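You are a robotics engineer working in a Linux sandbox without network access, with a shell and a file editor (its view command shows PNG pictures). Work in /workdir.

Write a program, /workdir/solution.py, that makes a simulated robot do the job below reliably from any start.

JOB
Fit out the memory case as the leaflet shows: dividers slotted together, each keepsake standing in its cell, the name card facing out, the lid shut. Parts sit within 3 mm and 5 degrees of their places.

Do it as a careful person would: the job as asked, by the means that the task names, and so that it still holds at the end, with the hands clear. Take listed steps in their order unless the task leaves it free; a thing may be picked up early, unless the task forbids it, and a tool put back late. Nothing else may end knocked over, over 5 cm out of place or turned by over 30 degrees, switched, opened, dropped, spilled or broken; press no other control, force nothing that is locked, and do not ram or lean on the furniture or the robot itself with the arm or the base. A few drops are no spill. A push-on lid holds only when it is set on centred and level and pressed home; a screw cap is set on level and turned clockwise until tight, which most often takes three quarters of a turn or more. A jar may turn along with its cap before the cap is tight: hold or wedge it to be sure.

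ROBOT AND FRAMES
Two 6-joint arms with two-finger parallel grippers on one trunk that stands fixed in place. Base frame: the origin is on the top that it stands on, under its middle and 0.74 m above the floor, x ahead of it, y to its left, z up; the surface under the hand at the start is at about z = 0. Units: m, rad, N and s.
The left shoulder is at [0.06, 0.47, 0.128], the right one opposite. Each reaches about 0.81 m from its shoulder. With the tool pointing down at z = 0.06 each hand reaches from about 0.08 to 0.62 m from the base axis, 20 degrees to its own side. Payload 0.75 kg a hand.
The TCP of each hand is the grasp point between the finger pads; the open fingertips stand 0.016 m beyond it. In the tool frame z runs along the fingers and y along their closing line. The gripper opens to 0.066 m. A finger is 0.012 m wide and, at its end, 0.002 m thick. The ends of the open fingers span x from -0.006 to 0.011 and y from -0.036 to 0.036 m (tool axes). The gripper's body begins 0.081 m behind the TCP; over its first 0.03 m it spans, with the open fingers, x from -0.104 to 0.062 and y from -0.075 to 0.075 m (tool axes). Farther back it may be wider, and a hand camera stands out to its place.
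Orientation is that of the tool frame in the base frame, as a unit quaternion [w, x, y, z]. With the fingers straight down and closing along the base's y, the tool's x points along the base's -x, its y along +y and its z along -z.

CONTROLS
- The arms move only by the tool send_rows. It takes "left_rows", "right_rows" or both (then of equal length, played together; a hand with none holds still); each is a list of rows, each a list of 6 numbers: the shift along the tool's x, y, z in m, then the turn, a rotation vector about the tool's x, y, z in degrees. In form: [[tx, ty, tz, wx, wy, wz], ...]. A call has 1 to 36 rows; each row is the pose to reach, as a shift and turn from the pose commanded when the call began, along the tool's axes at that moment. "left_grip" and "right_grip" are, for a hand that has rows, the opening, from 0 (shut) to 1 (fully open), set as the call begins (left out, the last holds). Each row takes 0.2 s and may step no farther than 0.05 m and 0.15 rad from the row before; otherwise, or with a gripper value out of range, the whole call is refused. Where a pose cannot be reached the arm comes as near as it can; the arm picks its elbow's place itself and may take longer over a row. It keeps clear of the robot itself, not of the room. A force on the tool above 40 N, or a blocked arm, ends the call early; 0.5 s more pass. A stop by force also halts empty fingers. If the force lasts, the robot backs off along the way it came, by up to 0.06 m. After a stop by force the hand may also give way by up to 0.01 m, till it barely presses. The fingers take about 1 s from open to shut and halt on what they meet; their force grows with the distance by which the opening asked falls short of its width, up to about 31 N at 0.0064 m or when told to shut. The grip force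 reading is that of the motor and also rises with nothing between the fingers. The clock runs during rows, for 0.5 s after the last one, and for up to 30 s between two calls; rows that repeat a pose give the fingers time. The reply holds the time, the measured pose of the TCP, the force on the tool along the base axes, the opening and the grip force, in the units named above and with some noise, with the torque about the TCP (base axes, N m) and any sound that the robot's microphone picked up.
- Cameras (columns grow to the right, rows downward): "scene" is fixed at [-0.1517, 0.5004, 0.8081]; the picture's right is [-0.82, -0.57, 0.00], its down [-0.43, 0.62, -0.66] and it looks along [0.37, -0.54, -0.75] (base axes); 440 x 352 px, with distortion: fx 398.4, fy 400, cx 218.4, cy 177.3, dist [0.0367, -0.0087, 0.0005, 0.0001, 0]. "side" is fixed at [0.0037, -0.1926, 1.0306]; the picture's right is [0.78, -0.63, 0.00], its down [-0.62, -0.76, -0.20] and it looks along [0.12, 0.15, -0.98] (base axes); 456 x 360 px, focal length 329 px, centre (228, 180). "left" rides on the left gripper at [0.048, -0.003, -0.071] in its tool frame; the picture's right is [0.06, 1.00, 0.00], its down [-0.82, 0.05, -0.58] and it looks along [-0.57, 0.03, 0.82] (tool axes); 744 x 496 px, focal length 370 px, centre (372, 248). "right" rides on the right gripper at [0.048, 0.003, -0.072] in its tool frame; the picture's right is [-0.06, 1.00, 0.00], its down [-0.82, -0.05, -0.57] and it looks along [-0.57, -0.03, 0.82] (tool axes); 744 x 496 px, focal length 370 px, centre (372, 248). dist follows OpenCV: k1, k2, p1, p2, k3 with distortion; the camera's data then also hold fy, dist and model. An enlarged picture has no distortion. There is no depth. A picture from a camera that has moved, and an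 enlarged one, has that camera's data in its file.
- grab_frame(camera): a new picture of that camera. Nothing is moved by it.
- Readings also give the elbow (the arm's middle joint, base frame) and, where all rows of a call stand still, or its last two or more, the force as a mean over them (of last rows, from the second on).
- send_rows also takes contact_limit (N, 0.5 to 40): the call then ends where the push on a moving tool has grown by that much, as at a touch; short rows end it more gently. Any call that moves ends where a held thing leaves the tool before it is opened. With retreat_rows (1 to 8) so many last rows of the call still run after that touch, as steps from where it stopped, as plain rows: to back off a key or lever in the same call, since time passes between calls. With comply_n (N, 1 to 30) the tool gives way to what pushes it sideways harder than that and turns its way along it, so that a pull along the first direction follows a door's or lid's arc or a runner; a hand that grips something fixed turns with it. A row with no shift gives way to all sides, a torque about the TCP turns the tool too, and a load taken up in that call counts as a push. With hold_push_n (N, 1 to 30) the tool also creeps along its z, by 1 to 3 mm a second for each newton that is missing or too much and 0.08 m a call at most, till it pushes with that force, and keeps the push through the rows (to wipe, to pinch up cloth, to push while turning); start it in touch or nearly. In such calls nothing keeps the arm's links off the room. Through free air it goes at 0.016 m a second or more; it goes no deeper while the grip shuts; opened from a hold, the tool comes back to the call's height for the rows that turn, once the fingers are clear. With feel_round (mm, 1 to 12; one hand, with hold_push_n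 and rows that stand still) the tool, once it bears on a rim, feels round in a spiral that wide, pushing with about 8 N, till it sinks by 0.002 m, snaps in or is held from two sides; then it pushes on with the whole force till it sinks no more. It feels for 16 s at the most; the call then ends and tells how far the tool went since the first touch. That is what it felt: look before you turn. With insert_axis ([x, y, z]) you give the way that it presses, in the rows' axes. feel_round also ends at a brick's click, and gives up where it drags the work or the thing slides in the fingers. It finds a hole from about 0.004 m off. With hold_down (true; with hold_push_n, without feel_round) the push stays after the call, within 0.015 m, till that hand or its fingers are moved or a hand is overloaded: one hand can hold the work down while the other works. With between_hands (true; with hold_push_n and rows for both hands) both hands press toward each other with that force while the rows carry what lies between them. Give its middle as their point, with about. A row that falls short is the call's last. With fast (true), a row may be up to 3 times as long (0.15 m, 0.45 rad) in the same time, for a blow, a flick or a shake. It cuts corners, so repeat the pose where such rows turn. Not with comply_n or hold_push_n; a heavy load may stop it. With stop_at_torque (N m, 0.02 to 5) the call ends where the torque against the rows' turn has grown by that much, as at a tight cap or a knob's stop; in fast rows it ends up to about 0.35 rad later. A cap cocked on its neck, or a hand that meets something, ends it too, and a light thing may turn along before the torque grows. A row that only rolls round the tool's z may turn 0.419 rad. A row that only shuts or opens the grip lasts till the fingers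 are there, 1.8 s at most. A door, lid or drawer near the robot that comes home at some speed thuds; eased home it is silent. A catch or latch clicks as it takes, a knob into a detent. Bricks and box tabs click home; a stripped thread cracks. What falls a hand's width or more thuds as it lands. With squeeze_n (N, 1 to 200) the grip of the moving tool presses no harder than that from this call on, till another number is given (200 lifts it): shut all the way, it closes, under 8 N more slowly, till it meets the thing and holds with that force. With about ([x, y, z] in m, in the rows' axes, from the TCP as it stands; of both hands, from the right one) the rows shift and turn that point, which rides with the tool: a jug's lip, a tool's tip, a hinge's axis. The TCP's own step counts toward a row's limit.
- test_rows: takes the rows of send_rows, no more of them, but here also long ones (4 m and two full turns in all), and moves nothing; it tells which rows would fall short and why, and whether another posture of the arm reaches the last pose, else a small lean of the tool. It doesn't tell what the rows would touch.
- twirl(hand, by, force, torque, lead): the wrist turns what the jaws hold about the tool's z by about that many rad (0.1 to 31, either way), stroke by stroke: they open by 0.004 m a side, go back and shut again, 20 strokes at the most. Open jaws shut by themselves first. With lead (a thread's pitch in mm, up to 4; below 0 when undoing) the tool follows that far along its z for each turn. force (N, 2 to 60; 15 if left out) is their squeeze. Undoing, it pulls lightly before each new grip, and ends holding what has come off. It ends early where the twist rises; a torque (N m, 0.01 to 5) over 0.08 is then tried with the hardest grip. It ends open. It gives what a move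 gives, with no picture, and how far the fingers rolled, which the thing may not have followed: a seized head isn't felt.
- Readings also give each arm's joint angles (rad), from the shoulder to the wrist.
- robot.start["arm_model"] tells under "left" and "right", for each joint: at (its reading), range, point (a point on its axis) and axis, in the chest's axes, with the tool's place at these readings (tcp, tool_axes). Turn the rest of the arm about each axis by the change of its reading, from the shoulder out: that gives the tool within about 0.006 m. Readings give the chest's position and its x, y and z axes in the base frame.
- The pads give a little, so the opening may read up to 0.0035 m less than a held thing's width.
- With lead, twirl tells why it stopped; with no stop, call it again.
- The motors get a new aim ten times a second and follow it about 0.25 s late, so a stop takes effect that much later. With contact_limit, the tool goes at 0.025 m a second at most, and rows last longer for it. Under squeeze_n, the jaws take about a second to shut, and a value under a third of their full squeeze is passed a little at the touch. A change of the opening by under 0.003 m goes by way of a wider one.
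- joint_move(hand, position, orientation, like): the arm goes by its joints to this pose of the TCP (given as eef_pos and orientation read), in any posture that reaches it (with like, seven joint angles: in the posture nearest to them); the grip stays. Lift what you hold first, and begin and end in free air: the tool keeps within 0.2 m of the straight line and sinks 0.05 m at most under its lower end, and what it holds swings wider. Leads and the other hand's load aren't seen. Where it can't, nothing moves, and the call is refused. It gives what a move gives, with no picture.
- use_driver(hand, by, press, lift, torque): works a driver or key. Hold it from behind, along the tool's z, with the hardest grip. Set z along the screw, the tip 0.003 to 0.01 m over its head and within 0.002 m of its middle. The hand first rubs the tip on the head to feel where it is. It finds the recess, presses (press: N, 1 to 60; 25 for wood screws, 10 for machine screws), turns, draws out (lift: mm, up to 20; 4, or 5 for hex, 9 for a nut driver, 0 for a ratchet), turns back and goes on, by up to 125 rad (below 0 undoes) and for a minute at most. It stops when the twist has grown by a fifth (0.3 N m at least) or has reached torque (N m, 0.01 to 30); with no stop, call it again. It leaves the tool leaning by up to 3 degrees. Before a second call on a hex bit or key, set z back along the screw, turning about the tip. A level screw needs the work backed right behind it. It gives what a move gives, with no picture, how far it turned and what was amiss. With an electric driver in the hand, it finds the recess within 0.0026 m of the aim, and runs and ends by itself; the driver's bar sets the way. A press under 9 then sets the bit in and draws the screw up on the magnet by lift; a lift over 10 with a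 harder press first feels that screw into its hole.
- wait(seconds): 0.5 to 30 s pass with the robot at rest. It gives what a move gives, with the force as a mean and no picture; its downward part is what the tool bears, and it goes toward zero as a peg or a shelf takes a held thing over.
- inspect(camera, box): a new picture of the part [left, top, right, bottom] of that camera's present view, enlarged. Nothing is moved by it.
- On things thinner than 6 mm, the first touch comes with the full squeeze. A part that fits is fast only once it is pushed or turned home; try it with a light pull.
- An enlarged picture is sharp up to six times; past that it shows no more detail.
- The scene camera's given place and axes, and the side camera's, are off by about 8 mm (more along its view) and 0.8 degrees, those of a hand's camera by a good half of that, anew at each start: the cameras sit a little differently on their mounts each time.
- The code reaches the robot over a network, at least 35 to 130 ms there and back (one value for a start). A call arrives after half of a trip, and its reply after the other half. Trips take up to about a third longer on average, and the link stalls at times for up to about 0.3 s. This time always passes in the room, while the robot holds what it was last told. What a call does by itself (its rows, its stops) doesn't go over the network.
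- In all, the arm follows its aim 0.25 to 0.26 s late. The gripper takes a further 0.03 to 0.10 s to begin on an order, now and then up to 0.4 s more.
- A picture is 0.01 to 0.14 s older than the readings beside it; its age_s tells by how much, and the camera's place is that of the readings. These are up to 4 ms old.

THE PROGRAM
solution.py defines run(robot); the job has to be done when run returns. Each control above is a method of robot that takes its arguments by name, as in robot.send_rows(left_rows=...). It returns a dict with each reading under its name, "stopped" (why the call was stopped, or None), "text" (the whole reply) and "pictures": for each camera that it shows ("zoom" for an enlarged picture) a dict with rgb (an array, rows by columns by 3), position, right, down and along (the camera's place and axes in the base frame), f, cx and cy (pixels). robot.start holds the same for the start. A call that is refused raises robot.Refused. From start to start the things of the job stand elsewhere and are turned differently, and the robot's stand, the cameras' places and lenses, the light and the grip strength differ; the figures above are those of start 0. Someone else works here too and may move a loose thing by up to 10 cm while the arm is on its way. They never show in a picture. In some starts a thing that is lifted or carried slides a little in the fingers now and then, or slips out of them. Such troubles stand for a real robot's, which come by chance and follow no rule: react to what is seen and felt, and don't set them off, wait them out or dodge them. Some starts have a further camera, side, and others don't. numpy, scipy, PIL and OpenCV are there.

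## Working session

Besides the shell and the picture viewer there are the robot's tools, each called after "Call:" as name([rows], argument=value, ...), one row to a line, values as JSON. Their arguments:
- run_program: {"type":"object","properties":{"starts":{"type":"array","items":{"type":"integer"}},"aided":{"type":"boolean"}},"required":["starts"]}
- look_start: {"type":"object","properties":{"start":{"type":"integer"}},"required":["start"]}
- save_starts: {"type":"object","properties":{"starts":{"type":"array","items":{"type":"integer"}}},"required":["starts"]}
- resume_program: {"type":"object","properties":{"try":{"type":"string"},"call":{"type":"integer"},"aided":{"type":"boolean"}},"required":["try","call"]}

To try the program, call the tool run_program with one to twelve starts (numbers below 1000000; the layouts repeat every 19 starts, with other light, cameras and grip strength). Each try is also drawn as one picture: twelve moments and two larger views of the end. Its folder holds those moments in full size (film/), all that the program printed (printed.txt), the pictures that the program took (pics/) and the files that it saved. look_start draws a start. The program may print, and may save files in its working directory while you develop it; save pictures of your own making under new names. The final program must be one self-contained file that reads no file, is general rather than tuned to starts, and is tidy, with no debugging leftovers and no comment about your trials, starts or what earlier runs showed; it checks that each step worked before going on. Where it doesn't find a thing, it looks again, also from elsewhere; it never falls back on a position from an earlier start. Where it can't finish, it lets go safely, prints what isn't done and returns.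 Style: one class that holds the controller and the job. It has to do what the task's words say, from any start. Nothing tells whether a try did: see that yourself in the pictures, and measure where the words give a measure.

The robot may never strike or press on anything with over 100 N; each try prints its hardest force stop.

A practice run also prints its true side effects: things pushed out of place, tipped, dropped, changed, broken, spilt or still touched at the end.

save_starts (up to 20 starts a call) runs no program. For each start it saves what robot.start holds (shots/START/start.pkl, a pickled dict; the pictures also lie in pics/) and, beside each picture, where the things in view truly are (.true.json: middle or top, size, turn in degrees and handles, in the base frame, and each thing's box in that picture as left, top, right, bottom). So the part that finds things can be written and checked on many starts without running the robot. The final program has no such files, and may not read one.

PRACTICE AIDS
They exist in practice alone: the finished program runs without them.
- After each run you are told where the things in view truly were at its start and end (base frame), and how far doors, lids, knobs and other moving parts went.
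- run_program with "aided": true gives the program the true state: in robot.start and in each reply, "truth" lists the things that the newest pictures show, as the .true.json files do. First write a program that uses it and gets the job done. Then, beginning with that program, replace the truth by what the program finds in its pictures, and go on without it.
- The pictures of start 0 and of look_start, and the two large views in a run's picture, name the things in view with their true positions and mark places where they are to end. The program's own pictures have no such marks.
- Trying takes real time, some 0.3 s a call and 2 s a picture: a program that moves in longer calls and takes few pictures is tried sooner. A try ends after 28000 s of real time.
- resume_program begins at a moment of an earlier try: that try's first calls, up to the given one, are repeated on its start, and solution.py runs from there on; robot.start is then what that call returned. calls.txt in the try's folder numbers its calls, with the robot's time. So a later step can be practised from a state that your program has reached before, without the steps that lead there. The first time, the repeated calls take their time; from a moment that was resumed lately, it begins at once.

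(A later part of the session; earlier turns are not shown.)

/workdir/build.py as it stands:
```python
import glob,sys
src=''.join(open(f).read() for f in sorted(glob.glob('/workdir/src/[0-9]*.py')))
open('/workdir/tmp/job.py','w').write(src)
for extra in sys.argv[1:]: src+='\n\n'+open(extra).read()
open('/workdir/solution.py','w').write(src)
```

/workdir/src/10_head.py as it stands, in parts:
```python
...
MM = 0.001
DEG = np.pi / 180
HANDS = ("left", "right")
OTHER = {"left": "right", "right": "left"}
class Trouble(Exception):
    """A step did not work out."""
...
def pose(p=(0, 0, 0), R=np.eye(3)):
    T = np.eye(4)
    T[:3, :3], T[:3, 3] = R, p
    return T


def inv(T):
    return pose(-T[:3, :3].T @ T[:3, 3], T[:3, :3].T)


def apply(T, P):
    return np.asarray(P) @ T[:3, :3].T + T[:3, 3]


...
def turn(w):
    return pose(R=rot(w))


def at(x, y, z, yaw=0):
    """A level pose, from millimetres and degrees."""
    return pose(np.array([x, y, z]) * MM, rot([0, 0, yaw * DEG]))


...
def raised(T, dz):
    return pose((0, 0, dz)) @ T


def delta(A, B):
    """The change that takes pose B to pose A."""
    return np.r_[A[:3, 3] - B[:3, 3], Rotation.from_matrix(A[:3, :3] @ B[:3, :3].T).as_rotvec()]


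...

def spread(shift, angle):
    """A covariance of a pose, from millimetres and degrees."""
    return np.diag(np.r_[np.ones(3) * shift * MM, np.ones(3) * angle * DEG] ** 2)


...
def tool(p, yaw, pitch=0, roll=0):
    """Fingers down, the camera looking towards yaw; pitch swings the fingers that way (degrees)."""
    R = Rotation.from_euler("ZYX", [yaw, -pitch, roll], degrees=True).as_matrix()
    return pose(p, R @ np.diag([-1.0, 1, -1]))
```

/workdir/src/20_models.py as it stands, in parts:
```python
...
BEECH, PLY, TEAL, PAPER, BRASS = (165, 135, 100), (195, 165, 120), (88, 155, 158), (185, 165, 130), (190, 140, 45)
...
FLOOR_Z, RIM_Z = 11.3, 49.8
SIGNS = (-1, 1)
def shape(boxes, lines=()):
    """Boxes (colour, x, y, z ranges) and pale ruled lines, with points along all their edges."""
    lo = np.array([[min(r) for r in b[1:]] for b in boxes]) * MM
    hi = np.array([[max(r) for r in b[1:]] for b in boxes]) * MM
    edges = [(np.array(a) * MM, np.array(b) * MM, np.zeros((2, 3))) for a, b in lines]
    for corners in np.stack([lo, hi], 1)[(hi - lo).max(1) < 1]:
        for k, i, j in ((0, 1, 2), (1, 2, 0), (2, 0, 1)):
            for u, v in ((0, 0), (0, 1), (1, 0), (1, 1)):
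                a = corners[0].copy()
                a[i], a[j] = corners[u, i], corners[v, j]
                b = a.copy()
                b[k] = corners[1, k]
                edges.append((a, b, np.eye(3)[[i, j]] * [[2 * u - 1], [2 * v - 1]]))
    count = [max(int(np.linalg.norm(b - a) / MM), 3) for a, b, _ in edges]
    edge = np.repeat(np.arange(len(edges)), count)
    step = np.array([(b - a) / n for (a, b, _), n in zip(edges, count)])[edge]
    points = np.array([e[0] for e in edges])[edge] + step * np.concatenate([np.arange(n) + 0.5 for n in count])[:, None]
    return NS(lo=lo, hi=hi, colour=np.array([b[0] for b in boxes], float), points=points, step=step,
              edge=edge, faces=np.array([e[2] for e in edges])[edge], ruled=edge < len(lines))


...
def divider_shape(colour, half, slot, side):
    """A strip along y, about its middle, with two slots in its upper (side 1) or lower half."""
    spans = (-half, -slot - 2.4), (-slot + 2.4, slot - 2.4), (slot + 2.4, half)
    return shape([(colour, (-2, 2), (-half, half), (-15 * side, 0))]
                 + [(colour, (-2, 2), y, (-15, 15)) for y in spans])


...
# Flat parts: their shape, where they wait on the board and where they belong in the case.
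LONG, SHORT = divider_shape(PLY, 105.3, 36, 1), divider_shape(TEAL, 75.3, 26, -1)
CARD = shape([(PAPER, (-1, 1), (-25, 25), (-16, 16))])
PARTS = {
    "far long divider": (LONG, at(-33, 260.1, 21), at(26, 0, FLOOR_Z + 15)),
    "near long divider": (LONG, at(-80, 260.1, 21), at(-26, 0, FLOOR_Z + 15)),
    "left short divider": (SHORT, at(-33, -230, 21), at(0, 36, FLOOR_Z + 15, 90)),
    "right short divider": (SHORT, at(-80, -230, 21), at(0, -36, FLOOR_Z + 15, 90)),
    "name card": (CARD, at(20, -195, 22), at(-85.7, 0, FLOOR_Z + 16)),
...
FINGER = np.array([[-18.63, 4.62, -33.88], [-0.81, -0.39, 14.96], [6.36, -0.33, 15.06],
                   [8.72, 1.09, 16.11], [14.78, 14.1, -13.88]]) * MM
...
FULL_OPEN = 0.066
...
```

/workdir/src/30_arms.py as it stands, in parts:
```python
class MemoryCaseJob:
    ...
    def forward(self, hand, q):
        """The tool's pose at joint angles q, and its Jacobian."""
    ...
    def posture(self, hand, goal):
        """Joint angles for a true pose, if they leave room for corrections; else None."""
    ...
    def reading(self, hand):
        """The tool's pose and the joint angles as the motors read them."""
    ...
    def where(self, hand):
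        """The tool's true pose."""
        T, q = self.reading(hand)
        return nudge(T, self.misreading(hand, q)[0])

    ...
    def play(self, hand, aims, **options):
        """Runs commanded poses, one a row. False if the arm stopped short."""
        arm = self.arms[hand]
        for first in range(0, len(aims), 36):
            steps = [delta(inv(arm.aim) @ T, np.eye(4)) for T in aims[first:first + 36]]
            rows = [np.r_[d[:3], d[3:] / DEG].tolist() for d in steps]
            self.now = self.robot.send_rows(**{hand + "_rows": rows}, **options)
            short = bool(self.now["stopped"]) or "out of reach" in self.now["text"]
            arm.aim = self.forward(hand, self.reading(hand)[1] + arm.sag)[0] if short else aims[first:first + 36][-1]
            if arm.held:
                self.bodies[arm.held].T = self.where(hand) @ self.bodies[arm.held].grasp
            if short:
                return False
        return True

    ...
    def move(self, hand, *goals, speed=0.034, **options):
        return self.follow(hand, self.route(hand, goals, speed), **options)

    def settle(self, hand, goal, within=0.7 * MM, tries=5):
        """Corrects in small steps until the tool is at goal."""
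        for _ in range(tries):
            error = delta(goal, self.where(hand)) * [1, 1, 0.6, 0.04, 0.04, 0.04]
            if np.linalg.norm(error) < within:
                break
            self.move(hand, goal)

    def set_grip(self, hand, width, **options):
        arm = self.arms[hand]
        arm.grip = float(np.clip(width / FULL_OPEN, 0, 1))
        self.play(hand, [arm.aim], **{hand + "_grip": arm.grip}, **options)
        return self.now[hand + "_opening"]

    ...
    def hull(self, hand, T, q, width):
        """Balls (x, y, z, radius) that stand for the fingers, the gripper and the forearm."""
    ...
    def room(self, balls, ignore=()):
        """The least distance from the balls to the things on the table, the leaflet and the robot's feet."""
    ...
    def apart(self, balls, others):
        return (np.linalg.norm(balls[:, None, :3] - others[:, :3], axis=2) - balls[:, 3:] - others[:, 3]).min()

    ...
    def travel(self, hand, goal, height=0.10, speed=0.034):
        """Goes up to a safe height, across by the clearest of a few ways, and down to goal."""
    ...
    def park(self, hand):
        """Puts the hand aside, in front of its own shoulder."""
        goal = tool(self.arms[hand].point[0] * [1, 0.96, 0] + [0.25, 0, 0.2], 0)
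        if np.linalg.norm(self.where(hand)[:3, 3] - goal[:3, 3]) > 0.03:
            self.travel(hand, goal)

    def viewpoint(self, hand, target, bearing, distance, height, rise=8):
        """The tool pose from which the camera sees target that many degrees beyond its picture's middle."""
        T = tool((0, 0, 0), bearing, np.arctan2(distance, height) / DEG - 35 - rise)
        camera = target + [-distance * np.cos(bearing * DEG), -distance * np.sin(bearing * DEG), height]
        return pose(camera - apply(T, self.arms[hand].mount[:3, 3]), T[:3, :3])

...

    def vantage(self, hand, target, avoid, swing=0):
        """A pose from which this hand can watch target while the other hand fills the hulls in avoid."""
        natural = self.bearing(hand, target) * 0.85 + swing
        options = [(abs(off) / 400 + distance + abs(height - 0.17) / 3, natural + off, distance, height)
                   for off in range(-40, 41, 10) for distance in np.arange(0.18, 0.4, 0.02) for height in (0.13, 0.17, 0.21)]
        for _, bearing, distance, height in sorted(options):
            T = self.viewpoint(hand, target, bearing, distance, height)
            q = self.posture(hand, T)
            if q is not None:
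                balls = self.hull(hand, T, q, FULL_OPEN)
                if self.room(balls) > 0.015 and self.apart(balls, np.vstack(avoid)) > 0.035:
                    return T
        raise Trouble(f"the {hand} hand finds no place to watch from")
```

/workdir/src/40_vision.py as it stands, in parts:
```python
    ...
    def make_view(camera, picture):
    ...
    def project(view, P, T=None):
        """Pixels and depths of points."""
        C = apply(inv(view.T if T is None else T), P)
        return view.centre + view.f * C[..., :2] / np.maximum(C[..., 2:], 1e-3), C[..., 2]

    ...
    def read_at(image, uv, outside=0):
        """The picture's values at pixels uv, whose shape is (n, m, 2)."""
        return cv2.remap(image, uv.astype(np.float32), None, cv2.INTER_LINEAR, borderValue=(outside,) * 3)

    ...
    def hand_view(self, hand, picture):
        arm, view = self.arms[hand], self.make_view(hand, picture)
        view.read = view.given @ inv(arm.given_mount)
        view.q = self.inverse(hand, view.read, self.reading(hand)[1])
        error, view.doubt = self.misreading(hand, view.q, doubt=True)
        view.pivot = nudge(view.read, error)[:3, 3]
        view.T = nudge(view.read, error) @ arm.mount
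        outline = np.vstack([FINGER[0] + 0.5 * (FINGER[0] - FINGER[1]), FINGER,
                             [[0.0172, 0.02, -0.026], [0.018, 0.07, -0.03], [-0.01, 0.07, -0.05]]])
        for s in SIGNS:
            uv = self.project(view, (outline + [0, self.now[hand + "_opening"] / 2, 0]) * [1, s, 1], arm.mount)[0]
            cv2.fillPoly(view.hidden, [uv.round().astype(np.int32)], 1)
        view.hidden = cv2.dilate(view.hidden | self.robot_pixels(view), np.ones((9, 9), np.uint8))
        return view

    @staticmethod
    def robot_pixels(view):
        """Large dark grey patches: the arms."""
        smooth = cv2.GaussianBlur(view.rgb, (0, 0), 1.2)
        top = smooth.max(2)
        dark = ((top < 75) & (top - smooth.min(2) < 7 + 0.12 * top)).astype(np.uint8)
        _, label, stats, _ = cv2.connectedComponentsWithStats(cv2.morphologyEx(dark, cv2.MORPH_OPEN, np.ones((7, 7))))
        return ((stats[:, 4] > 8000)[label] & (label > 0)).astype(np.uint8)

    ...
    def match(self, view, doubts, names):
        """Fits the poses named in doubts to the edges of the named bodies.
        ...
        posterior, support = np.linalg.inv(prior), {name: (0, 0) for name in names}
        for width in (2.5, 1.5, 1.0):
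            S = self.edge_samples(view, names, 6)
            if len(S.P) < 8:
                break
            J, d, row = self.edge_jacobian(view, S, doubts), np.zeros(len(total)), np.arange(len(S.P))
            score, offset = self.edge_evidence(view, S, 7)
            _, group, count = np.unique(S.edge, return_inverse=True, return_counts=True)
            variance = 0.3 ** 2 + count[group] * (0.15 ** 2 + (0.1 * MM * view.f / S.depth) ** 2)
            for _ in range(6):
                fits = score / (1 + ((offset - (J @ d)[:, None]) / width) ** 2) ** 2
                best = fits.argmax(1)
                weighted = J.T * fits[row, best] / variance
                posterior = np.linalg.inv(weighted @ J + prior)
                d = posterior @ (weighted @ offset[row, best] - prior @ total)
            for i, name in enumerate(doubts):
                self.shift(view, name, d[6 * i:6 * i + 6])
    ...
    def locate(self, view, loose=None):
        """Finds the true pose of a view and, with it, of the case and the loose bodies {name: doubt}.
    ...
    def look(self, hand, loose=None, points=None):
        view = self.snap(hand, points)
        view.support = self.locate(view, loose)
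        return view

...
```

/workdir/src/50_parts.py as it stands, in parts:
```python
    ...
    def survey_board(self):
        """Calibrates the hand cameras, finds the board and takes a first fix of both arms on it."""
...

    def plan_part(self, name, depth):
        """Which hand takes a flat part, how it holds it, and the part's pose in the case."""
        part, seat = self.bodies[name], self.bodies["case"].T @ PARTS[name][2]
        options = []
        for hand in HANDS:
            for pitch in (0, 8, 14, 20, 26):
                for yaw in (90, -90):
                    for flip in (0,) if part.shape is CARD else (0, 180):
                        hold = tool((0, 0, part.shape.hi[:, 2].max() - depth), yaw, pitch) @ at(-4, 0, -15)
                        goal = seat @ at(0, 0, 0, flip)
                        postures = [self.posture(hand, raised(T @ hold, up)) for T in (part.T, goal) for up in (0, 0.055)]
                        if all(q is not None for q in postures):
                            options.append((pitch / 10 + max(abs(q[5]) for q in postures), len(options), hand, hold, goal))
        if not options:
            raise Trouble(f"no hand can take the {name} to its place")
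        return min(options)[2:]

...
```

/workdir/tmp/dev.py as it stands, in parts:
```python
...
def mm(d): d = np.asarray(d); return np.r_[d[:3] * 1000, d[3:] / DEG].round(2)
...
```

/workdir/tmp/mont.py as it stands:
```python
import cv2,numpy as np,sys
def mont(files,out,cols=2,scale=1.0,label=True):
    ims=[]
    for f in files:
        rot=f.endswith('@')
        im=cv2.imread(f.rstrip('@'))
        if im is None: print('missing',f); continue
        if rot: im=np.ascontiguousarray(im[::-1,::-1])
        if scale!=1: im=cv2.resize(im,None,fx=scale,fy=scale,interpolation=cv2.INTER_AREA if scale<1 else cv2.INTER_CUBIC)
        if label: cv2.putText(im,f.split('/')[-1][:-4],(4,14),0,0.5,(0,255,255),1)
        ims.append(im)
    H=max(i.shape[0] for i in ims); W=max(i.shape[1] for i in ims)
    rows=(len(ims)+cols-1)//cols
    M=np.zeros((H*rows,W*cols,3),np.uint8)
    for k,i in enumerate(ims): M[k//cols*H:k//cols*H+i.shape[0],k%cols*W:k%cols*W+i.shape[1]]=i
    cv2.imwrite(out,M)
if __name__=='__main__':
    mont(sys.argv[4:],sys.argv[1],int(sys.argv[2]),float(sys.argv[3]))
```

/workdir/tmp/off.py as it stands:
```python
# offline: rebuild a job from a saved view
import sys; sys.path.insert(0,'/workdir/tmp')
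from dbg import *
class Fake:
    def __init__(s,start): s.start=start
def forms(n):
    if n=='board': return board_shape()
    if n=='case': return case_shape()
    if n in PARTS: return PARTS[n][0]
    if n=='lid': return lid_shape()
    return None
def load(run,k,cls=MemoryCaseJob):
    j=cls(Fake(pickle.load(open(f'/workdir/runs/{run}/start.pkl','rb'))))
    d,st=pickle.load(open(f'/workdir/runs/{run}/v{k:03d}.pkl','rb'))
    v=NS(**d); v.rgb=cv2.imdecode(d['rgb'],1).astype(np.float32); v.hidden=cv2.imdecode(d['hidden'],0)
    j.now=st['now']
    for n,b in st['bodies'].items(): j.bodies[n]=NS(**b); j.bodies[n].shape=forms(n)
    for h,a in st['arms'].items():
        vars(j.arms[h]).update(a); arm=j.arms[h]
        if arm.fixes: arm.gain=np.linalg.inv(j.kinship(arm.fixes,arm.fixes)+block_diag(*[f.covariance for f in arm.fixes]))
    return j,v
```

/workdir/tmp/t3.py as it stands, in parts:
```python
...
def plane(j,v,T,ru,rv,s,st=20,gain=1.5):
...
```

```bash
cd /workdir
python3 - <<'E'
import re
def sub(f,a,b,cnt=1):
    s=open(f).read(); assert a in s,(f,a); open(f,'w').write(s.replace(a,b,cnt))
sub('src/10_head.py','''def spread(shift, angle):
    """A covariance of a pose, from millimetres and degrees."""
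    return np.diag(np.r_[np.ones(3) * shift * MM, np.ones(3) * angle * DEG] ** 2)
''','''def spread(shift, angle, axes=np.eye(4)):
    """A covariance of a pose, from millimetres and degrees along the axes of a pose."""
    root = block_diag(axes[:3, :3], axes[:3, :3]) * np.r_[np.ones(3) * shift * MM, np.ones(3) * angle * DEG]
    return root @ root.T
''')
sub('src/20_models.py','''                edges.append((a, b, np.eye(3)[[i, j]] * [[2 * u - 1], [2 * v - 1]]))
''','''                if b[k] - a[k] > 4.5 * MM:
                    edges.append((a, b, np.eye(3)[[i, j]] * [[2 * u - 1], [2 * v - 1]]))
    line = np.unique([np.where(a == b, a, 9) for a, b, _ in edges], axis=0, return_inverse=True)[1].ravel()
''')
sub('src/20_models.py','edge=edge, faces','edge=line[edge], faces')
sub('src/20_models.py','[(colour, (-2, 2), y, (-15, 15)) for y in spans]','[(colour, (-2, 2), y, (0, 15 * side)) for y in spans]')
sub('src/20_models.py','divider_shape(PLY, 105.3, 36, 1), divider_shape(TEAL, 75.3, 26, -1)','divider_shape(PLY, 105.4, 36, 1), divider_shape(TEAL, 75.4, 26, -1)')
sub('src/40_vision.py','count[group] * (0.15 ** 2 +','count[group] * (0.22 ** 2 +')
sub('src/40_vision.py','''        outline = np.vstack([FINGER[0] + 0.5 * (FINGER[0] - FINGER[1]), FINGER,
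                             [[0.0172, 0.02, -0.026], [0.018, 0.07, -0.03], [-0.01, 0.07, -0.05]]])
        for s in SIGNS:
            uv = self.project(view, (outline + [0, self.now[hand + "_opening"] / 2, 0]) * [1, s, 1], arm.mount)[0]
            cv2.fillPoly(view.hidden, [uv.round().astype(np.int32)], 1)
        view.hidden = cv2.dilate(view.hidden | self.robot_pixels(view), np.ones((9, 9), np.uint8))
        return view
''','''        fingers = self.finger_pixels(view, self.now[hand + "_opening"])
        view.hidden = cv2.dilate(fingers | self.robot_pixels(view), np.ones((9, 9), np.uint8))
        return view

    def finger_pixels(self, view, width):
        outline = np.vstack([FINGER[0] + 0.5 * (FINGER[0] - FINGER[1]), FINGER,
                             [[0.0172, 0.02, -0.026], [0.018, 0.07, -0.03], [-0.01, 0.07, -0.05]]])
        mask = np.zeros_like(view.hidden)
        for s in SIGNS:
            uv = self.project(view, (outline + [0, width / 2, 0]) * [1, s, 1], self.arms[view.camera].mount)[0]
            cv2.fillPoly(mask, [uv.round().astype(np.int32)], 1)
        return mask
''')
sub('src/30_arms.py','self.forward(hand, self.reading(hand)[1] + arm.sag)[0] if short','self.reading(hand)[0] if short')
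s=open('src/30_arms.py').read()
i=s.index('    def vantage(')
s=s[:i]+'''    def vantage(self, hand, points, avoid):
        """A pose from which this hand sees the points between its fingers while the other hand fills the hulls in avoid."""
        view = self.make_view(hand, self.robot.start["pictures"][hand])
        blocked = cv2.dilate(self.finger_pixels(view, FULL_OPEN), np.ones((31, 31), np.uint8))
        target = points.mean(0)
        natural = self.bearing(hand, target) * 0.8
        options = [(abs(off) / 400 + distance + abs(height - 0.15) / 2, natural + off, distance, height)
                   for off in range(-40, 41, 10) for distance in np.arange(0.18, 0.4, 0.02) for height in (0.12, 0.15, 0.19, 0.23)]
        for _, bearing, distance, height in sorted(options):
            T = self.viewpoint(hand, target, bearing, distance, height, rise=4)
            if self.read_at(blocked, self.project(view, points, T @ self.arms[hand].mount)[0][None], 1).any():
                continue
            q = self.posture(hand, T)
            if q is not None:
                balls = self.hull(hand, T, q, FULL_OPEN)
                if self.room(balls) > 0.015 and self.apart(balls, np.vstack(avoid)) > 0.035:
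                    return T
        raise Trouble(f"the {hand} hand finds no place to watch from")
'''
open('src/30_arms.py','w').write(s)
s=open('src/50_parts.py').read()
i=s.index('    def plan_part(')
s=s[:i]+'''    def plan_part(self, name):
        """Which hand takes a flat part, how it holds it, and the part's pose in the case."""
        part, case = self.bodies[name], self.bodies["case"]
        depth = 5 * MM if part.shape is CARD else 17 * MM
        options = []
        for hand in HANDS:
            for pitch in (0, 8, 14, 20, 26):
                for yaw in (90, -90):
                    for flip in (0,) if part.shape is CARD else (0, 180):
                        hold = tool((0, 0, part.shape.hi[:, 2].max() - depth), yaw, pitch) @ at(-4, 0, -15)
                        seat = PARTS[name][2] @ at(0, 0, 0, flip)
                        places = [part.T] + [case.T @ seat @ turn([tilt * DEG, 0, 0]) for tilt in (-3, 3)]
                        postures = [self.posture(hand, raised(T @ hold, up)) for T in places for up in (0, 0.05)]
                        if all(q is not None for q in postures):
                            options.append((pitch / 10 + max(abs(q[5]) for q in postures), len(options), hand, hold, seat))
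        if not options:
            raise Trouble(f"no hand can take the {name} to its place")
        return min(options)[2:]

    def take_part(self, hand, name, hold):
        part, arm = self.bodies[name], self.arms[hand]
        self.travel(hand, raised(part.T @ hold, 0.04))
        view = self.look(hand, {name: spread([0.6, 1, 0.02], [0.02, 0.7, 0.3], part.T)})
        if view.support is None or view.support[name][0] < 0.5:
            raise Trouble(f"the {name} is not in its stand")
        arm.grip = 0.3
        self.move(hand, raised(part.T @ hold, 0.026), **{hand + "_grip": arm.grip})
        self.settle(hand, raised(part.T @ hold, 0.026), 2 * MM)
        self.move(hand, part.T @ hold, speed=0.012)
        self.settle(hand, part.T @ hold, tries=3)
        width = self.set_grip(hand, 0)
        grasp = inv(self.where(hand)) @ part.T
        print("   grasp", width, self.now[hand + "_grasp_force"], mm(delta(grasp, inv(hold))))
        arm.held, part.grasp, part.sure = name, grasp, False
        self.move(hand, raised(self.where(hand), 0.02), speed=0.008, free=False)

    def watch(self, hand, name, doubt):
        """This hand looks at a part near the case. True if the part was seen."""
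        corners = np.array(np.meshgrid([-0.09, 0.09], [-0.12, 0.12], [0.01, 0.07])).reshape(3, -1).T
        view = self.look(hand, {name: doubt}, apply(self.bodies["case"].T, corners))
        return view.support is not None and view.support[name][0] > 0.6

    def measure_part(self, hand, name):
        """Finds a held flat part: its own hand's camera shows its plane, the other one its place in that plane."""
        part, arm = self.bodies[name], self.arms[hand]
        view = self.look(hand)
        before = part.grasp
        if view.support is not None:
            part.T = view.T @ inv(arm.mount) @ part.grasp
            sup = self.match(view, {name: spread([1, 0.02, 0.02], [0.02, 0.02, 0.7], part.T)}, [name])[1]
        else: sup = None
        expected = part.T
        for slack in (1, 3):
            if self.watch(OTHER[hand], name, spread([0.15, 2 * slack, 2 * slack], [2 * slack, 0.1, 0.05], part.T)):
                part.grasp = inv(self.where(hand)) @ part.T
                print("      own", sup, "change", mm(delta(inv(before) @ part.grasp, np.eye(4))))
                return
            part.T = expected
        raise Trouble(f"the {name} is not seen in the hand")

    def feet(self, name, seat):
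        """How far the two lower corners of a flat part are from their places: sideways, lengthwise and upwards."""
        part = self.bodies[name]
        corners = np.array([[0, s * part.shape.hi[:, 1].max(), part.shape.lo[:, 2].min()] for s in SIGNS])
        off = apply(inv(self.bodies["case"].T @ seat) @ part.T, corners) - corners
        print("      ", (off * 1000).round(1).tolist(), self.now["left_ft_force"], self.now["right_ft_force"], "call", self.robot.n, "view", self.nv)
        return off / MM

    def holding(self, name, seat, height, along=0, side=0, lean=0):
        """The tool's pose that puts a flat part's lower corners so many mm off their places (one value, or one for each)."""
        part = self.bodies[name]
        length, foot = 2 * part.shape.hi[:, 1].max() / MM, part.shape.lo[:, 2].min()
        height, side = np.ones(2) * height, np.ones(2) * side
        tilt = turn([np.diff(height)[0] / length, lean * DEG, -np.diff(side)[0] / length])
        middle = at(side.mean(), along, height.mean() + foot / MM)
        return self.bodies["case"].T @ seat @ middle @ tilt @ pose((0, 0, -foot)) @ inv(part.grasp)

    def lower_divider(self, hand, name, seat):
        """Leads a divider past the rim and past the ribs or slots; where it catches, lifts it and tries anew."""
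        rim, gate = RIM_Z - FLOOR_Z, 25.3 if self.bodies[name].shape is LONG else 15

        def place(*args, **options):
            return self.holding(name, seat, *args, **options)
        for attempt in range(12):
            self.measure_part(hand, name)
            side, _, height = self.feet(name, seat).T
            s = SIGNS[attempt % 2]
            if height.max() > rim - 2.5:
                print("   rim")
                slope = -4.5 * s * np.array(SIGNS)
                self.move(hand, place(rim + 8 + slope, -3 * s), speed=0.006)
                self.settle(hand, place(rim + 8 + slope, -3 * s), 1.2 * MM, 3)
                self.move(hand, place(rim + slope, -3 * s), place(rim + slope, 4 * s), place(rim - 6, 4 * s), place(rim - 7),
                          speed=0.003, free=False)
            elif height.max() > gate - 2.5 or np.abs(side).max() > 4:
                print("   gate")
                self.move(hand, place(gate + 3), speed=0.005, free=False)
                self.settle(hand, place(gate + 3), 0.6 * MM, 3)
                sweep = [place(gate - 3 - 3 * k / 6, side=2 * s * np.sin((k + np.array([-0.4, 0.4])) * np.pi / 3)) for k in range(1, 7)]
                self.move(hand, place(gate - 3), *sweep, place(gate - 7), speed=0.0025, free=False)
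            elif height.max() > 1.2:
                print("   home")
                self.move(hand, place(-3), speed=0.005, free=False)
            else:
                return
        raise Trouble(f"the {name} does not go in")

    def lower_card(self, hand, name, seat):
        """Slides the card down the case's wall until its foot is in the holder."""
        mouth = 31.9 - FLOOR_Z
        for attempt in range(7):
            self.measure_part(hand, name)
            side, _, height = self.feet(name, seat).T
            if height.max() < mouth - 3 and side.min() > -2:
                return
            start = self.holding(name, seat, mouth + 5, side=-2, lean=-2)
            self.move(hand, start, speed=0.006)
            self.settle(hand, start, 0.7 * MM, 3)
            self.move(hand, self.holding(name, seat, mouth + 3, side=3, lean=-2),
                      self.holding(name, seat, mouth - 6.5, side=2.5, lean=-1), speed=0.003, free=False)
        raise Trouble(f"the {name} does not go in")

    def fit_part(self, name):
        part, case = self.bodies[name], self.bodies["case"]
        hand, hold, seat = self.plan_part(name)
        other, goal = OTHER[hand], case.T @ seat
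        hover = raised(goal @ hold, 0.049)
        avoid = [self.hull(hand, T, self.posture(hand, T), 0.02) for T in (hover, goal @ hold)]
        ends = np.array([[0, s * part.shape.hi[:, 1].max(), z] for s in SIGNS for z in (0, 0.055)])
        self.take_part(hand, name, hold)
        self.travel(other, self.vantage(other, apply(goal, ends), avoid))
        self.travel(hand, hover, height=hover[2, 3] + 0.006, speed=0.025)
        (self.lower_card if part.shape is CARD else self.lower_divider)(hand, name, seat)
        self.arms[hand].held = None
        self.set_grip(hand, 0.016)
        self.move(hand, raised(self.where(hand), 0.05), speed=0.02)
        self.set_grip(hand, FULL_OPEN)
        part.T = case.T @ seat
        print(self.watch(other, name, spread([0.4, 0.7, 0.5], [0.3, 0.7, 0.2], part.T)))
        self.feet(name, seat)
        part.sure = True
'''
open('src/50_parts.py','w').write(s)
E
cat > tmp/e3.py <<'E'
def main(j):
    j.survey_board()
    for n in list(PARTS):
        print(n, j.robot.n); j.stage=n
        if n=='left short divider': j.park('left')
        j.fit_part(n)
E
python3 build.py tmp/dev.py tmp/e3.py; cd tmp; cat > t4.py <<'E'
from off import *
for run in ('010_start0','010_start3'):
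  j,v=load(run,5); j.locate(v)
  for name in PARTS:
    t=time.time(); part,case=j.bodies[name],j.bodies['case']
    hand,hold,seat=j.plan_part(name); other,goal=OTHER[hand],case.T@seat
    hover=raised(goal@hold,.049); avoid=[j.hull(hand,T,j.posture(hand,T),.02) for T in (hover,goal@hold)]
    ends=np.array([[0,s*part.shape.hi[:,1].max(),z] for s in SIGNS for z in (0,.055)]); t1=time.time()
    T=j.vantage(other,apply(goal,ends),avoid)
    print(name,hand,(goal@hold)[:3,2].round(2),(goal@hold)[:3,0].round(2),(apply(inv(goal),(T@j.arms[other].mount)[:3,3])*1000).round(), round(t1-t,2), round(time.time()-t1,2))
E
python3 t4.py
```

```text
far long divider left [ 0. -0. -1.] [-0.03  1.   -0.  ] [-158. -181.  178.] 1.09 0.06
near long divider left [ 0. -0. -1.] [-0.03  1.   -0.  ] [-144. -192.  178.] 1.21 0.06
left short divider right [ 0. -0. -1.] [-1.   -0.03 -0.  ] [-180. -126.  148.] 1.19 0.07
right short divider right [ 0. -0. -1.] [-1.   -0.03 -0.  ] [-202. -130.  178.] 1.36 0.08
name card right [ 0. -0. -1.] [ 0.03 -1.    0.  ] [-107.  215.  218.] 0.62 0.25
far long divider left [-0.   -0.24 -0.97] [ 0.    0.97 -0.24] [ -86. -181.  257.] 1.13 0.06
near long divider left [-0.   -0.14 -0.99] [ 0.    0.99 -0.14] [-114. -188.  257.] 1.06 0.06
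left short divider right [ 0. -0. -1.] [-1.  0. -0.] [-184. -154.  178.] 0.99 0.04
right short divider right [ 0. -0. -1.] [-1.  0. -0.] [-191. -146.  178.] 1.21 0.04
name card right [ 0. -0. -1.] [-0. -1.  0.] [-128.  203.  218.] 0.51 0.22
```

```bash
cd /workdir; cat > tmp/ed.py <<'E'
def sub(f,a,b,cnt=1):
    f='/workdir/'+f; s=open(f).read(); assert a in s,(f,a); open(f,'w').write(s.replace(a,b,cnt))
def cut(f,a,b,new):
    "replace from a up to (not including) b; b None = end"
    f='/workdir/'+f; s=open(f).read(); i=s.index(a); k=len(s) if b is None else s.index(b,i+1); open(f,'w').write(s[:i]+new+s[k:])
E
cd tmp; python3 - <<'E'
from ed import *
cut('src/30_arms.py','    def vantage(','        for _, bearing, distance, height in sorted','''    def vantage(self, hand, points, avoid, face=(0, 0, 0)):
        """A pose from which this hand sees the points between its fingers while the other hand fills the hulls in avoid.

        It looks as squarely as it can onto a face with the given normal.
        """
        view = self.make_view(hand, self.robot.start["pictures"][hand])
        blocked = cv2.dilate(self.finger_pixels(view, FULL_OPEN), np.ones((31, 31), np.uint8))
        target, options = points.mean(0), []
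        natural = self.bearing(hand, target) * 0.8
        for bearing in natural + np.arange(-50, 51, 10):
            for distance in np.arange(0.18, 0.4, 0.02):
                for height in (0.12, 0.15, 0.19, 0.23):
                    sight = np.array([distance * np.cos(bearing * DEG), distance * np.sin(bearing * DEG), -height])
                    length = np.linalg.norm(sight)
                    cost = length + abs(bearing - natural) / 700 - 0.4 * min(abs(sight @ face) / length, 0.65)
                    options.append((cost, bearing, distance, height))
''')
sub('src/50_parts.py','apply(goal, ends), avoid))','apply(goal, ends), avoid, goal[:3, 0]))')
sub('tmp/t4.py','avoid)\n','avoid,goal[:3,0])\n')
E
cd ..; python3 build.py tmp/dev.py tmp/e3.py; cd tmp; python3 t4.py
```

```text
far long divider left [ 0. -0. -1.] [-0.03  1.   -0.  ] [-203. -163.  148.] 1.25 0.02
near long divider left [ 0. -0. -1.] [-0.03  1.   -0.  ] [-190. -178.  148.] 1.17 0.02
left short divider right [ 0. -0. -1.] [-1.   -0.03 -0.  ] [-180. -126.  148.] 1.1 0.02
right short divider right [ 0. -0. -1.] [-1.   -0.03 -0.  ] [-161. -149.  148.] 1.23 0.03
name card right [ 0. -0. -1.] [ 0.03 -1.    0.  ] [-189.  179.  148.] 0.51 0.13
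far long divider left [-0.   -0.24 -0.97] [ 0.    0.97 -0.24] [-257. -252.  148.] 1.45 0.03
near long divider left [-0.   -0.14 -0.99] [ 0.    0.99 -0.14] [-224. -255.  148.] 1.37 0.02
left short divider right [ 0. -0. -1.] [-1.  0. -0.] [-184. -154.  148.] 1.25 0.01
right short divider right [ 0. -0. -1.] [-1.  0. -0.] [-191. -146.  178.] 1.36 0.02
name card right [ 0. -0. -1.] [-0. -1.  0.] [-190.  147.  148.] 0.65 0.13
```

Call:
run_program(starts=[0,3])

```text
start 0: the program ran to its end; ended at 203 s after 152 calls; force stops 0; side effects: mem card is still touched; picture: runs/011_start0/film.png
truly, at the start (base frame, m): long divider middle [0.185, 0.245, 0.021], turned -90.0 degrees; short divider middle [0.185, -0.245, 0.021], turned -90.0 degrees; long divider middle [0.232, 0.245, 0.021], turned -90.0 degrees; short divider middle [0.232, -0.245, 0.021], turned -90.0 degrees; model lighthouse middle [0.137, -0.149, 0.018], turned 13.0 degrees; little sand jar middle [0.265, -0.319, 0.022], turned 72.0 degrees; sea urchin shell middle [0.402, 0.091, 0.017], turned -29.0 degrees; pocket compass middle [0.384, -0.34, 0.013], turned 33.0 degrees; beach pebble middle [0.138, 0.045, 0.012], turned 6.0 degrees; model buoy middle [0.163, -0.35, 0.021], turned 86.0 degrees; kite string reel middle [0.324, -0.279, 0.019], turned 2.0 degrees; larch cone middle [0.238, -0.383, 0.022], turned -100.0 degrees; green-topped film tub middle [0.064, 0.143, 0.015], turned -105.0 degrees; glazed lid middle [0.358, 0.25, 0.021], turned -90.0 degrees; seaside name card middle [0.285, -0.21, 0.022], turned -90.0 degrees; memory case middle [0.262, -0.015, 0.028], turned -90.0 degrees
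truly, at the end (base frame, m): long divider middle [0.239, -0.017, 0.026], turned -90.0 degrees; short divider middle [0.264, -0.053, 0.026], turned -179.0 degrees; long divider middle [0.291, -0.016, 0.026], turned -90.0 degrees; short divider middle [0.264, 0.02, 0.026], turned 180.0 degrees; model lighthouse middle [0.136, -0.149, 0.018], turned 13.0 degrees; little sand jar middle [0.265, -0.319, 0.022], turned 72.0 degrees; sea urchin shell middle [0.402, 0.091, 0.017], turned -29.0 degrees; pocket compass middle [0.384, -0.34, 0.013], turned 33.0 degrees; beach pebble middle [0.138, 0.045, 0.012], turned 6.0 degrees; model buoy middle [0.163, -0.35, 0.021], turned 86.0 degrees; kite string reel middle [0.324, -0.279, 0.019], turned 2.0 degrees; larch cone middle [0.238, -0.383, 0.022], turned -100.0 degrees; green-topped film tub middle [0.064, 0.143, 0.015], turned -105.0 degrees; glazed lid middle [0.358, 0.25, 0.021], turned -90.0 degrees; seaside name card middle [0.181, -0.019, 0.072], turned -90.0 degrees; memory case middle [0.262, -0.016, 0.028], turned -90.0 degrees
 change [-0.24 -0.51 -0.   -0.09 -0.03 -0.  ]
       [[-1.6, -0.3, 31.9], [-1.4, -0.4, 33.1]] [-0.9, 2.8, -0.2] [-5.2, -11.1, -1.3] call 93 view 29
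   gate
      own {'left short divider': (np.float64(0.9285714285714286), np.int64(26))} change [-0.03  0.08 -0.02  0.22  0.06  0.13]
       [[-0.5, 0.4, 7.0], [-0.0, 0.4, 7.8]] [-0.7, 2.6, -0.2] [1.4, 3.1, 2.0] call 100 view 31
   home
      own None change [ 0.01 -0.05  0.26 -0.13 -0.   -0.  ]
       [[0.5, -0.4, -0.4], [1.0, -0.4, -0.2]] [-0.1, 2.2, 0.0] [1.6, 3.0, 7.8] call 103 view 33
True
       [[0.1, -0.6, -0.1], [0.6, -0.6, 0.1]] [0.1, 1.0, 0.2] [-2.0, -3.5, -1.4] call 107 view 34
right short divider 107
   grasp 0.0033 31.2 [ 0.56 -0.57  0.29 -0.   -0.16  0.16]
      own {'right short divider': (np.float64(1.0), np.int64(69))} change [-0.31 -0.73 -0.54 -0.2  -0.08 -0.05]
       [[1.4, -1.5, 44.9], [1.5, -1.5, 44.4]] [0.4, 5.5, -0.4] [2.1, 1.1, 1.6] call 120 view 37
   rim
      own {'right short divider': (np.float64(1.0), np.int64(54))} change [-0.47  0.01  0.71 -0.08  0.04 -0.2 ]
       [[-0.5, 0.5, 32.4], [0.4, 0.5, 31.5]] [-1.7, 3.9, -0.5] [-5.3, -9.3, -1.5] call 127 view 39
   gate
      own {'right short divider': (np.float64(1.0), np.int64(41))} change [ 0.39  0.08  0.07  0.01 -0.02  0.02]
       [[0.4, -0.7, 6.8], [0.4, -0.7, 6.6]] [0.5, 2.2, 0.3] [-1.1, -2.6, 1.2] call 134 view 41
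   home
      own {'right short divider': (np.float64(0.9393939393939394), np.int64(31))} change [-0.24  0.19  0.54 -0.32  0.02  0.06]
       [[-0.2, -0.1, 0.5], [-0.2, -0.1, -0.5]] [0.0, 2.7, -0.4] [-0.9, -1.3, 9.0] call 137 view 43
True
       [[0.7, -0.7, 0.6], [0.1, -0.7, 0.1]] [-1.0, 1.5, -0.4] [0.1, -0.2, 0.2] call 141 view 44
name card 141
   grasp 0.0009 31.2 [-1.53 -0.8  -1.88  0.21 -0.21 -0.07]
Traceback (most recent call last):
  File "solution.py", line 1045, in run
    try: main(j)
         ~~~~^^^
  File "solution.py", line 1055, in main
    j.fit_part(n)
    ~~~~~~~~~~^^^
  File "solution.py", line 976, in fit_part
    (self.lower_card if part.shape is CARD else self.lower_divider)(hand, name, seat)
    ~~~~~~~~~~~~~~~~~~~~~~~~~~~~~~~~~~~~~~~~~~~~~~~~~~~~~~~~~~~~~~~^^^^^^^^^^^^^^^^^^
  File "solution.py", line 955, in lower_card
    self.measure_part(hand, name)
    ~~~~~~~~~~~~~~~~~^^^^^^^^^^^^
  File "solution.py", line 902, in measure_part
    raise Trouble(f"the {name} is not seen in the hand")
<run_path>.Trouble: the name card is not seen in the hand

calls 152 views 48 robot time 201.1 real 339

start 3: the program ran to its end; ended at 233 s after 169 calls; force stops 0; side effects: mem card is still touched; mem case is still touched; picture: runs/011_start3/film.png
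truly, at the start (base frame, m): long divider middle [0.235, 0.195, 0.021], turned -90.0 degrees; short divider middle [0.235, -0.295, 0.021], turned -90.0 degrees; long divider middle [0.282, 0.195, 0.021], turned -90.0 degrees; short divider middle [0.282, -0.295, 0.021], turned -90.0 degrees; model lighthouse middle [0.341, -0.319, 0.022], turned 112.0 degrees; little sand jar middle [0.456, -0.427, 0.022], turned 152.0 degrees; sea urchin shell middle [0.462, 0.03, 0.017], turned 170.0 degrees; pocket compass middle [0.36, -0.446, 0.011], turned -102.0 degrees; beach pebble middle [0.159, -0.119, 0.01], turned 55.0 degrees; model buoy middle [0.462, -0.362, 0.021], turned 21.0 degrees; kite string reel middle [0.435, -0.153, 0.019], turned -119.0 degrees; larch cone middle [0.541, -0.356, 0.016], turned -167.0 degrees; green-topped film tub middle [0.439, -0.03, 0.021], turned -161.0 degrees; glazed lid middle [0.408, 0.2, 0.021], turned -90.0 degrees; seaside name card middle [0.335, -0.26, 0.022], turned -90.0 degrees; memory case middle [0.312, -0.065, 0.028], turned -90.0 degrees
truly, at the end (base frame, m): long divider middle [0.29, -0.064, 0.026], turned -90.0 degrees; short divider middle [0.316, -0.1, 0.026], turned -180.0 degrees; long divider middle [0.342, -0.063, 0.026], turned -90.0 degrees; short divider middle [0.316, -0.028, 0.026], turned 180.0 degrees; model lighthouse middle [0.341, -0.319, 0.022], turned 112.0 degrees; little sand jar middle [0.456, -0.427, 0.022], turned 152.0 degrees; sea urchin shell middle [0.462, 0.03, 0.017], turned 170.0 degrees; pocket compass middle [0.36, -0.446, 0.011], turned -101.0 degrees; beach pebble middle [0.159, -0.119, 0.01], turned 55.0 degrees; model buoy middle [0.462, -0.362, 0.021], turned 21.0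 degrees; kite string reel middle [0.435, -0.153, 0.019], turned -119.0 degrees; larch cone middle [0.541, -0.356, 0.016], turned -167.0 degrees; green-topped film tub middle [0.439, -0.03, 0.021], turned -161.0 degrees; glazed lid middle [0.408, 0.2, 0.021], turned -90.0 degrees; seaside name card middle [0.217, -0.066, 0.028], turned -89.0 degrees; memory case middle [0.313, -0.064, 0.028], turned -90.0 degrees
w 34
right short divider 104
   grasp 0.0032 33.6 [ 0.53  0.99 -0.65 -0.36  0.28  0.09]
      own {'right short divider': (np.float64(1.0), np.int64(50))} change [ 0.9   0.06  0.2  -0.19  0.06 -0.11]
       [[3.7, -0.6, 47.3], [3.9, -0.6, 45.7]] [-2.6, 6.1, -1.0] [-2.7, -3.2, 0.4] call 115 view 37
   rim
      own {'right short divider': (np.float64(1.0), np.int64(49))} change [ 0.1  -0.1  -0.08 -0.23  0.01 -0.1 ]
       [[0.4, 0.1, 29.8], [1.3, 0.1, 29.1]] [-0.4, 4.2, -0.3] [-6.1, -7.7, -1.2] call 121 view 39
   gate
      own {'right short divider': (np.float64(1.0), np.int64(38))} change [-0.14 -0.54  0.04  0.48 -0.05  0.12]
       [[-0.1, 0.0, 5.4], [-0.6, 0.0, 6.5]] [-1.5, 2.4, -1.4] [-1.7, -1.7, 1.4] call 128 view 41
   home
      own {'right short divider': (np.float64(1.0), np.int64(33))} change [-0.04  0.5  -0.33 -0.24  0.05  0.09]
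       [[-0.8, -0.0, -0.3], [-0.7, -0.0, -1.0]] [-1.9, 2.8, 0.1] [0.8, 2.8, 9.0] call 131 view 43
True
       [[-0.1, 0.2, -0.3], [-0.6, 0.2, -0.3]] [-1.0, 2.0, -1.2] [-0.7, -0.8, -4.4] call 135 view 44
name card 135
   grasp 0.0008 32.9 [-0.58 -0.1  -2.14 -0.11 -0.13 -0.2 ]
      own {'name card': (np.float64(0.7272727272727273), np.int64(16))} change [-1.07 -0.2   0.71  0.99  0.14 -0.28]
       [[0.2, -3.2, 47.4], [0.0, -3.2, 47.2]] [0.0, -5.6, -0.2] [-3.1, -6.1, 0.6] call 145 view 47
      own {'name card': (np.float64(0.4230769230769231), np.int64(11))} change [-0.18  0.52  4.12  0.16  0.08  0.05]
       [[2.5, 5.6, 36.3], [2.6, 5.5, 38.5]] [-0.2, -4.8, -0.3] [-4.6, -9.9, 34.1] call 153 view 50
      own {'name card': (np.float64(0.5714285714285714), np.int64(16))} change [ 0.18 -2.1  10.49 -2.66  0.11 -0.11]
       [[1.2, 3.3, 38.7], [1.1, 3.3, 38.1]] [1.0, -3.3, 0.0] [-1.7, -3.3, 35.9] call 161 view 53
Traceback (most recent call last):
  File "solution.py", line 1045, in run
    try: main(j)
         ~~~~^^^
  File "solution.py", line 1055, in main
    j.fit_part(n)
    ~~~~~~~~~~^^^
  File "solution.py", line 976, in fit_part
    (self.lower_card if part.shape is CARD else self.lower_divider)(hand, name, seat)
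    ~~~~~~~~~~~~~~~~~~~~~~~~~~~~~~~~~~~~~~~~~~~~~~~~~~~~~~~~~~~~~~~^^^^^^^^^^^^^^^^^^
  File "solution.py", line 955, in lower_card
    self.measure_part(hand, name)
    ~~~~~~~~~~~~~~~~~^^^^^^^^^^^^
  File "solution.py", line 902, in measure_part
    raise Trouble(f"the {name} is not seen in the hand")
<run_path>.Trouble: the name card is not seen in the hand

calls 169 views 56 robot time 230.9 real 402
```

```bash
cd /workdir; head -40 runs/011_start0/printed.txt | sed 's/np.float64//g; s/np.int64//g' | cut -c1-150; head -24 runs/011_start3/printed.txt | sed 's/np.float64//g; s/np.int64//g'| cut -c1-150; python3 tmp/mont.py tmp/a.png 2 1.0 runs/011_start0/v0{45,46,47}.jpg runs/011_start3/v0{47,50,53}.jpg
```

```text
far long divider 6
   grasp 0.0033 31.1 [ 0.86 -0.5   0.01  0.16  0.24  0.01]
      own {'far long divider': ((0.9166666666666666), (55))} change [ 0.06  0.06 -0.24 -0.01 -0.05  0.11]
       [[2.8, 5.4, 41.6], [2.9, 5.3, 46.9]] [-2.2, 5.8, 0.0] [0.7, -4.9, 0.0] call 21 view 7
   rim
      own {'far long divider': ((0.9310344827586207), (54))} change [-0.17 -0.16  0.83 -0.45 -0.04 -0.15]
       [[0.3, 0.2, 27.5], [0.2, 0.2, 26.7]] [7.4, -15.3, -0.4] [-0.1, -2.5, 0.6] call 27 view 9
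   gate
      own {'far long divider': ((0.9107142857142857), (51))} change [-0.1   0.04 -0.49  0.05  0.01  0.16]
       [[-0.6, 0.4, 16.4], [-0.8, 0.4, 17.3]] [-1.8, 1.4, 1.5] [0.9, -3.2, -0.1] call 31 view 11
   home
      own {'far long divider': ((0.6923076923076923), (36))} change [ 0.49 -0.33  0.54 -0.16 -0.06 -0.11]
       [[0.1, -1.0, 0.1], [0.5, -1.0, -0.2]] [0.7, -2.9, 8.4] [0.1, -2.9, 0.2] call 34 view 13
True
       [[0.1, -0.9, 0.0], [0.7, -0.9, -0.1]] [1.5, -2.0, -3.0] [1.0, -2.1, 0.3] call 38 view 14
near long divider 38
   grasp 0.0033 31.1 [-1.3  -0.27 -0.21 -0.21  0.13 -0.04]
      own {'near long divider': ((0.9357798165137615), (102))} change [-0.11  0.96  0.47 -0.04  0.05  0.22]
       [[-0.4, 4.6, 41.5], [-0.4, 4.6, 45.9]] [-4.0, 9.3, -0.3] [0.0, 4.9, 0.8] call 53 view 17
   rim
      own {'near long divider': ((0.9047619047619048), (57))} change [-0.15  0.12  0.15 -1.43  0.03 -0.37]
       [[0.2, 0.1, 31.8], [1.2, 0.1, 27.6]] [4.5, -13.1, -0.8] [1.2, 3.6, 0.1] call 58 view 19
   gate
      own {'near long divider': ((0.9655172413793104), (112))} change [-0.    0.17 -0.46  0.01  0.06  0.14]
       [[0.6, -0.5, 20.5], [0.4, -0.5, 19.9]] [0.6, -2.7, 2.4] [-0.5, 3.5, 0.6] call 65 view 21
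   home
      own {'near long divider': ((0.5789473684210527), (33))} change [ 0.02 -0.43  0.36 -0.35 -0.01 -0.15]
       [[0.8, -0.9, 0.9], [1.1, -0.9, -0.4]] [-0.2, -0.2, 6.6] [0.5, 2.2, -0.1] call 68 view 23
True
       [[0.4, -1.0, 0.1], [0.5, -1.0, 0.0]] [0.7, -1.1, -2.7] [0.6, 2.5, -0.5] call 72 view 24
left short divider 72
   grasp 0.0033 31.1 [-0.76 -0.78 -1.59  0.39 -0.28 -0.06]
      own {'left short divider': ((1.0), (51))} change [-0.53  0.63  0.22 -0.16  0.04 -0.19]
       [[2.1, 3.1, 43.7], [1.7, 3.1, 43.8]] [-1.2, 5.8, -0.6] [-3.4, -7.6, 0.2] call 86 view 27
   rim
      own {'left short divider': ((1.0), (49))} change [-0.24 -0.51 -0.   -0.09 -0.03 -0.  ]
       [[-1.6, -0.3, 31.9], [-1.4, -0.4, 33.1]] [-0.9, 2.8, -0.2] [-5.2, -11.1, -1.3] call 93 view 29
   gate
      own {'left short divider': ((0.9285714285714286), (26))} change [-0.03  0.08 -0.02  0.22  0.06  0.13]
       [[-0.5, 0.4, 7.0], [-0.0, 0.4, 7.8]] [-0.7, 2.6, -0.2] [1.4, 3.1, 2.0] call 100 view 31
far long divider 6
   grasp 0.0032 33.0 [-1.03  0.09 -0.68 -0.07 -0.05  0.15]
      own {'far long divider': ((0.6349206349206349), (40))} change [ 0.45 -2.65  0.41 -0.58 -0.11  0.5 ]
       [[1.8, -0.8, 51.8], [-0.3, -0.8, 51.8]] [-4.5, 7.7, -0.2] [0.4, 0.2, 2.3] call 18 view 7
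   rim
      own {'far long divider': ((0.5757575757575758), (38))} change [ 0.18  2.15 -0.23  0.35 -0.09 -0.12]
       [[-1.8, 0.6, 25.4], [-1.4, 0.6, 27.3]] [9.1, -16.7, 0.0] [1.2, -1.0, 2.4] call 25 view 9
   gate
      own {'far long divider': ((0.6111111111111112), (33))} change [-0.12 -0.03 -0.4   0.06  0.01  0.08]
       [[0.8, 0.7, 19.0], [-0.1, 0.7, 19.8]] [2.9, -3.1, 0.8] [1.3, 0.2, 1.7] call 32 view 11
   home
      own {'far long divider': ((0.21153846153846154), (11))} change [ 0.13 -0.64  0.24  0.08 -0.05 -0.27]
       [[0.2, -1.1, -0.3], [-0.4, -1.1, -0.3]] [0.8, -2.0, 5.9] [0.4, -0.1, 0.5] call 35 view 13
True
       [[-0.2, 0.1, -0.1], [0.2, 0.1, -0.4]] [-5.9, 9.8, -1.4] [-0.1, -0.2, 0.8] call 39 view 14
near long divider 39
   grasp 0.0032 32.5 [ 0.   -0.07 -0.76  0.07  0.02  0.01]
      own {'near long divider': ((0.7341772151898734), (58))} change [ 0.74 -0.89  0.02 -0.02 -0.    0.18]
       [[4.0, 2.6, 53.1], [2.9, 2.6, 54.1]] [-3.4, 8.0, -2.6] [1.1, 4.5, 1.5] call 52 view 17
   rim
      own {'near long divider': ((0.7160493827160493), (58))} change [ 0.04  0.28  0.39 -0.17 -0.03 -0.06]
       [[0.8, -0.0, 34.7], [1.1, -0.0, 32.5]] [7.8, -14.5, -0.2] [1.1, 2.8, 0.1] call 59 view 19
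   gate
      own {'near long divider': ((0.7536231884057971), (52))} change [-0.07 -1.12 -0.87  0.05  0.04  0.14]
```

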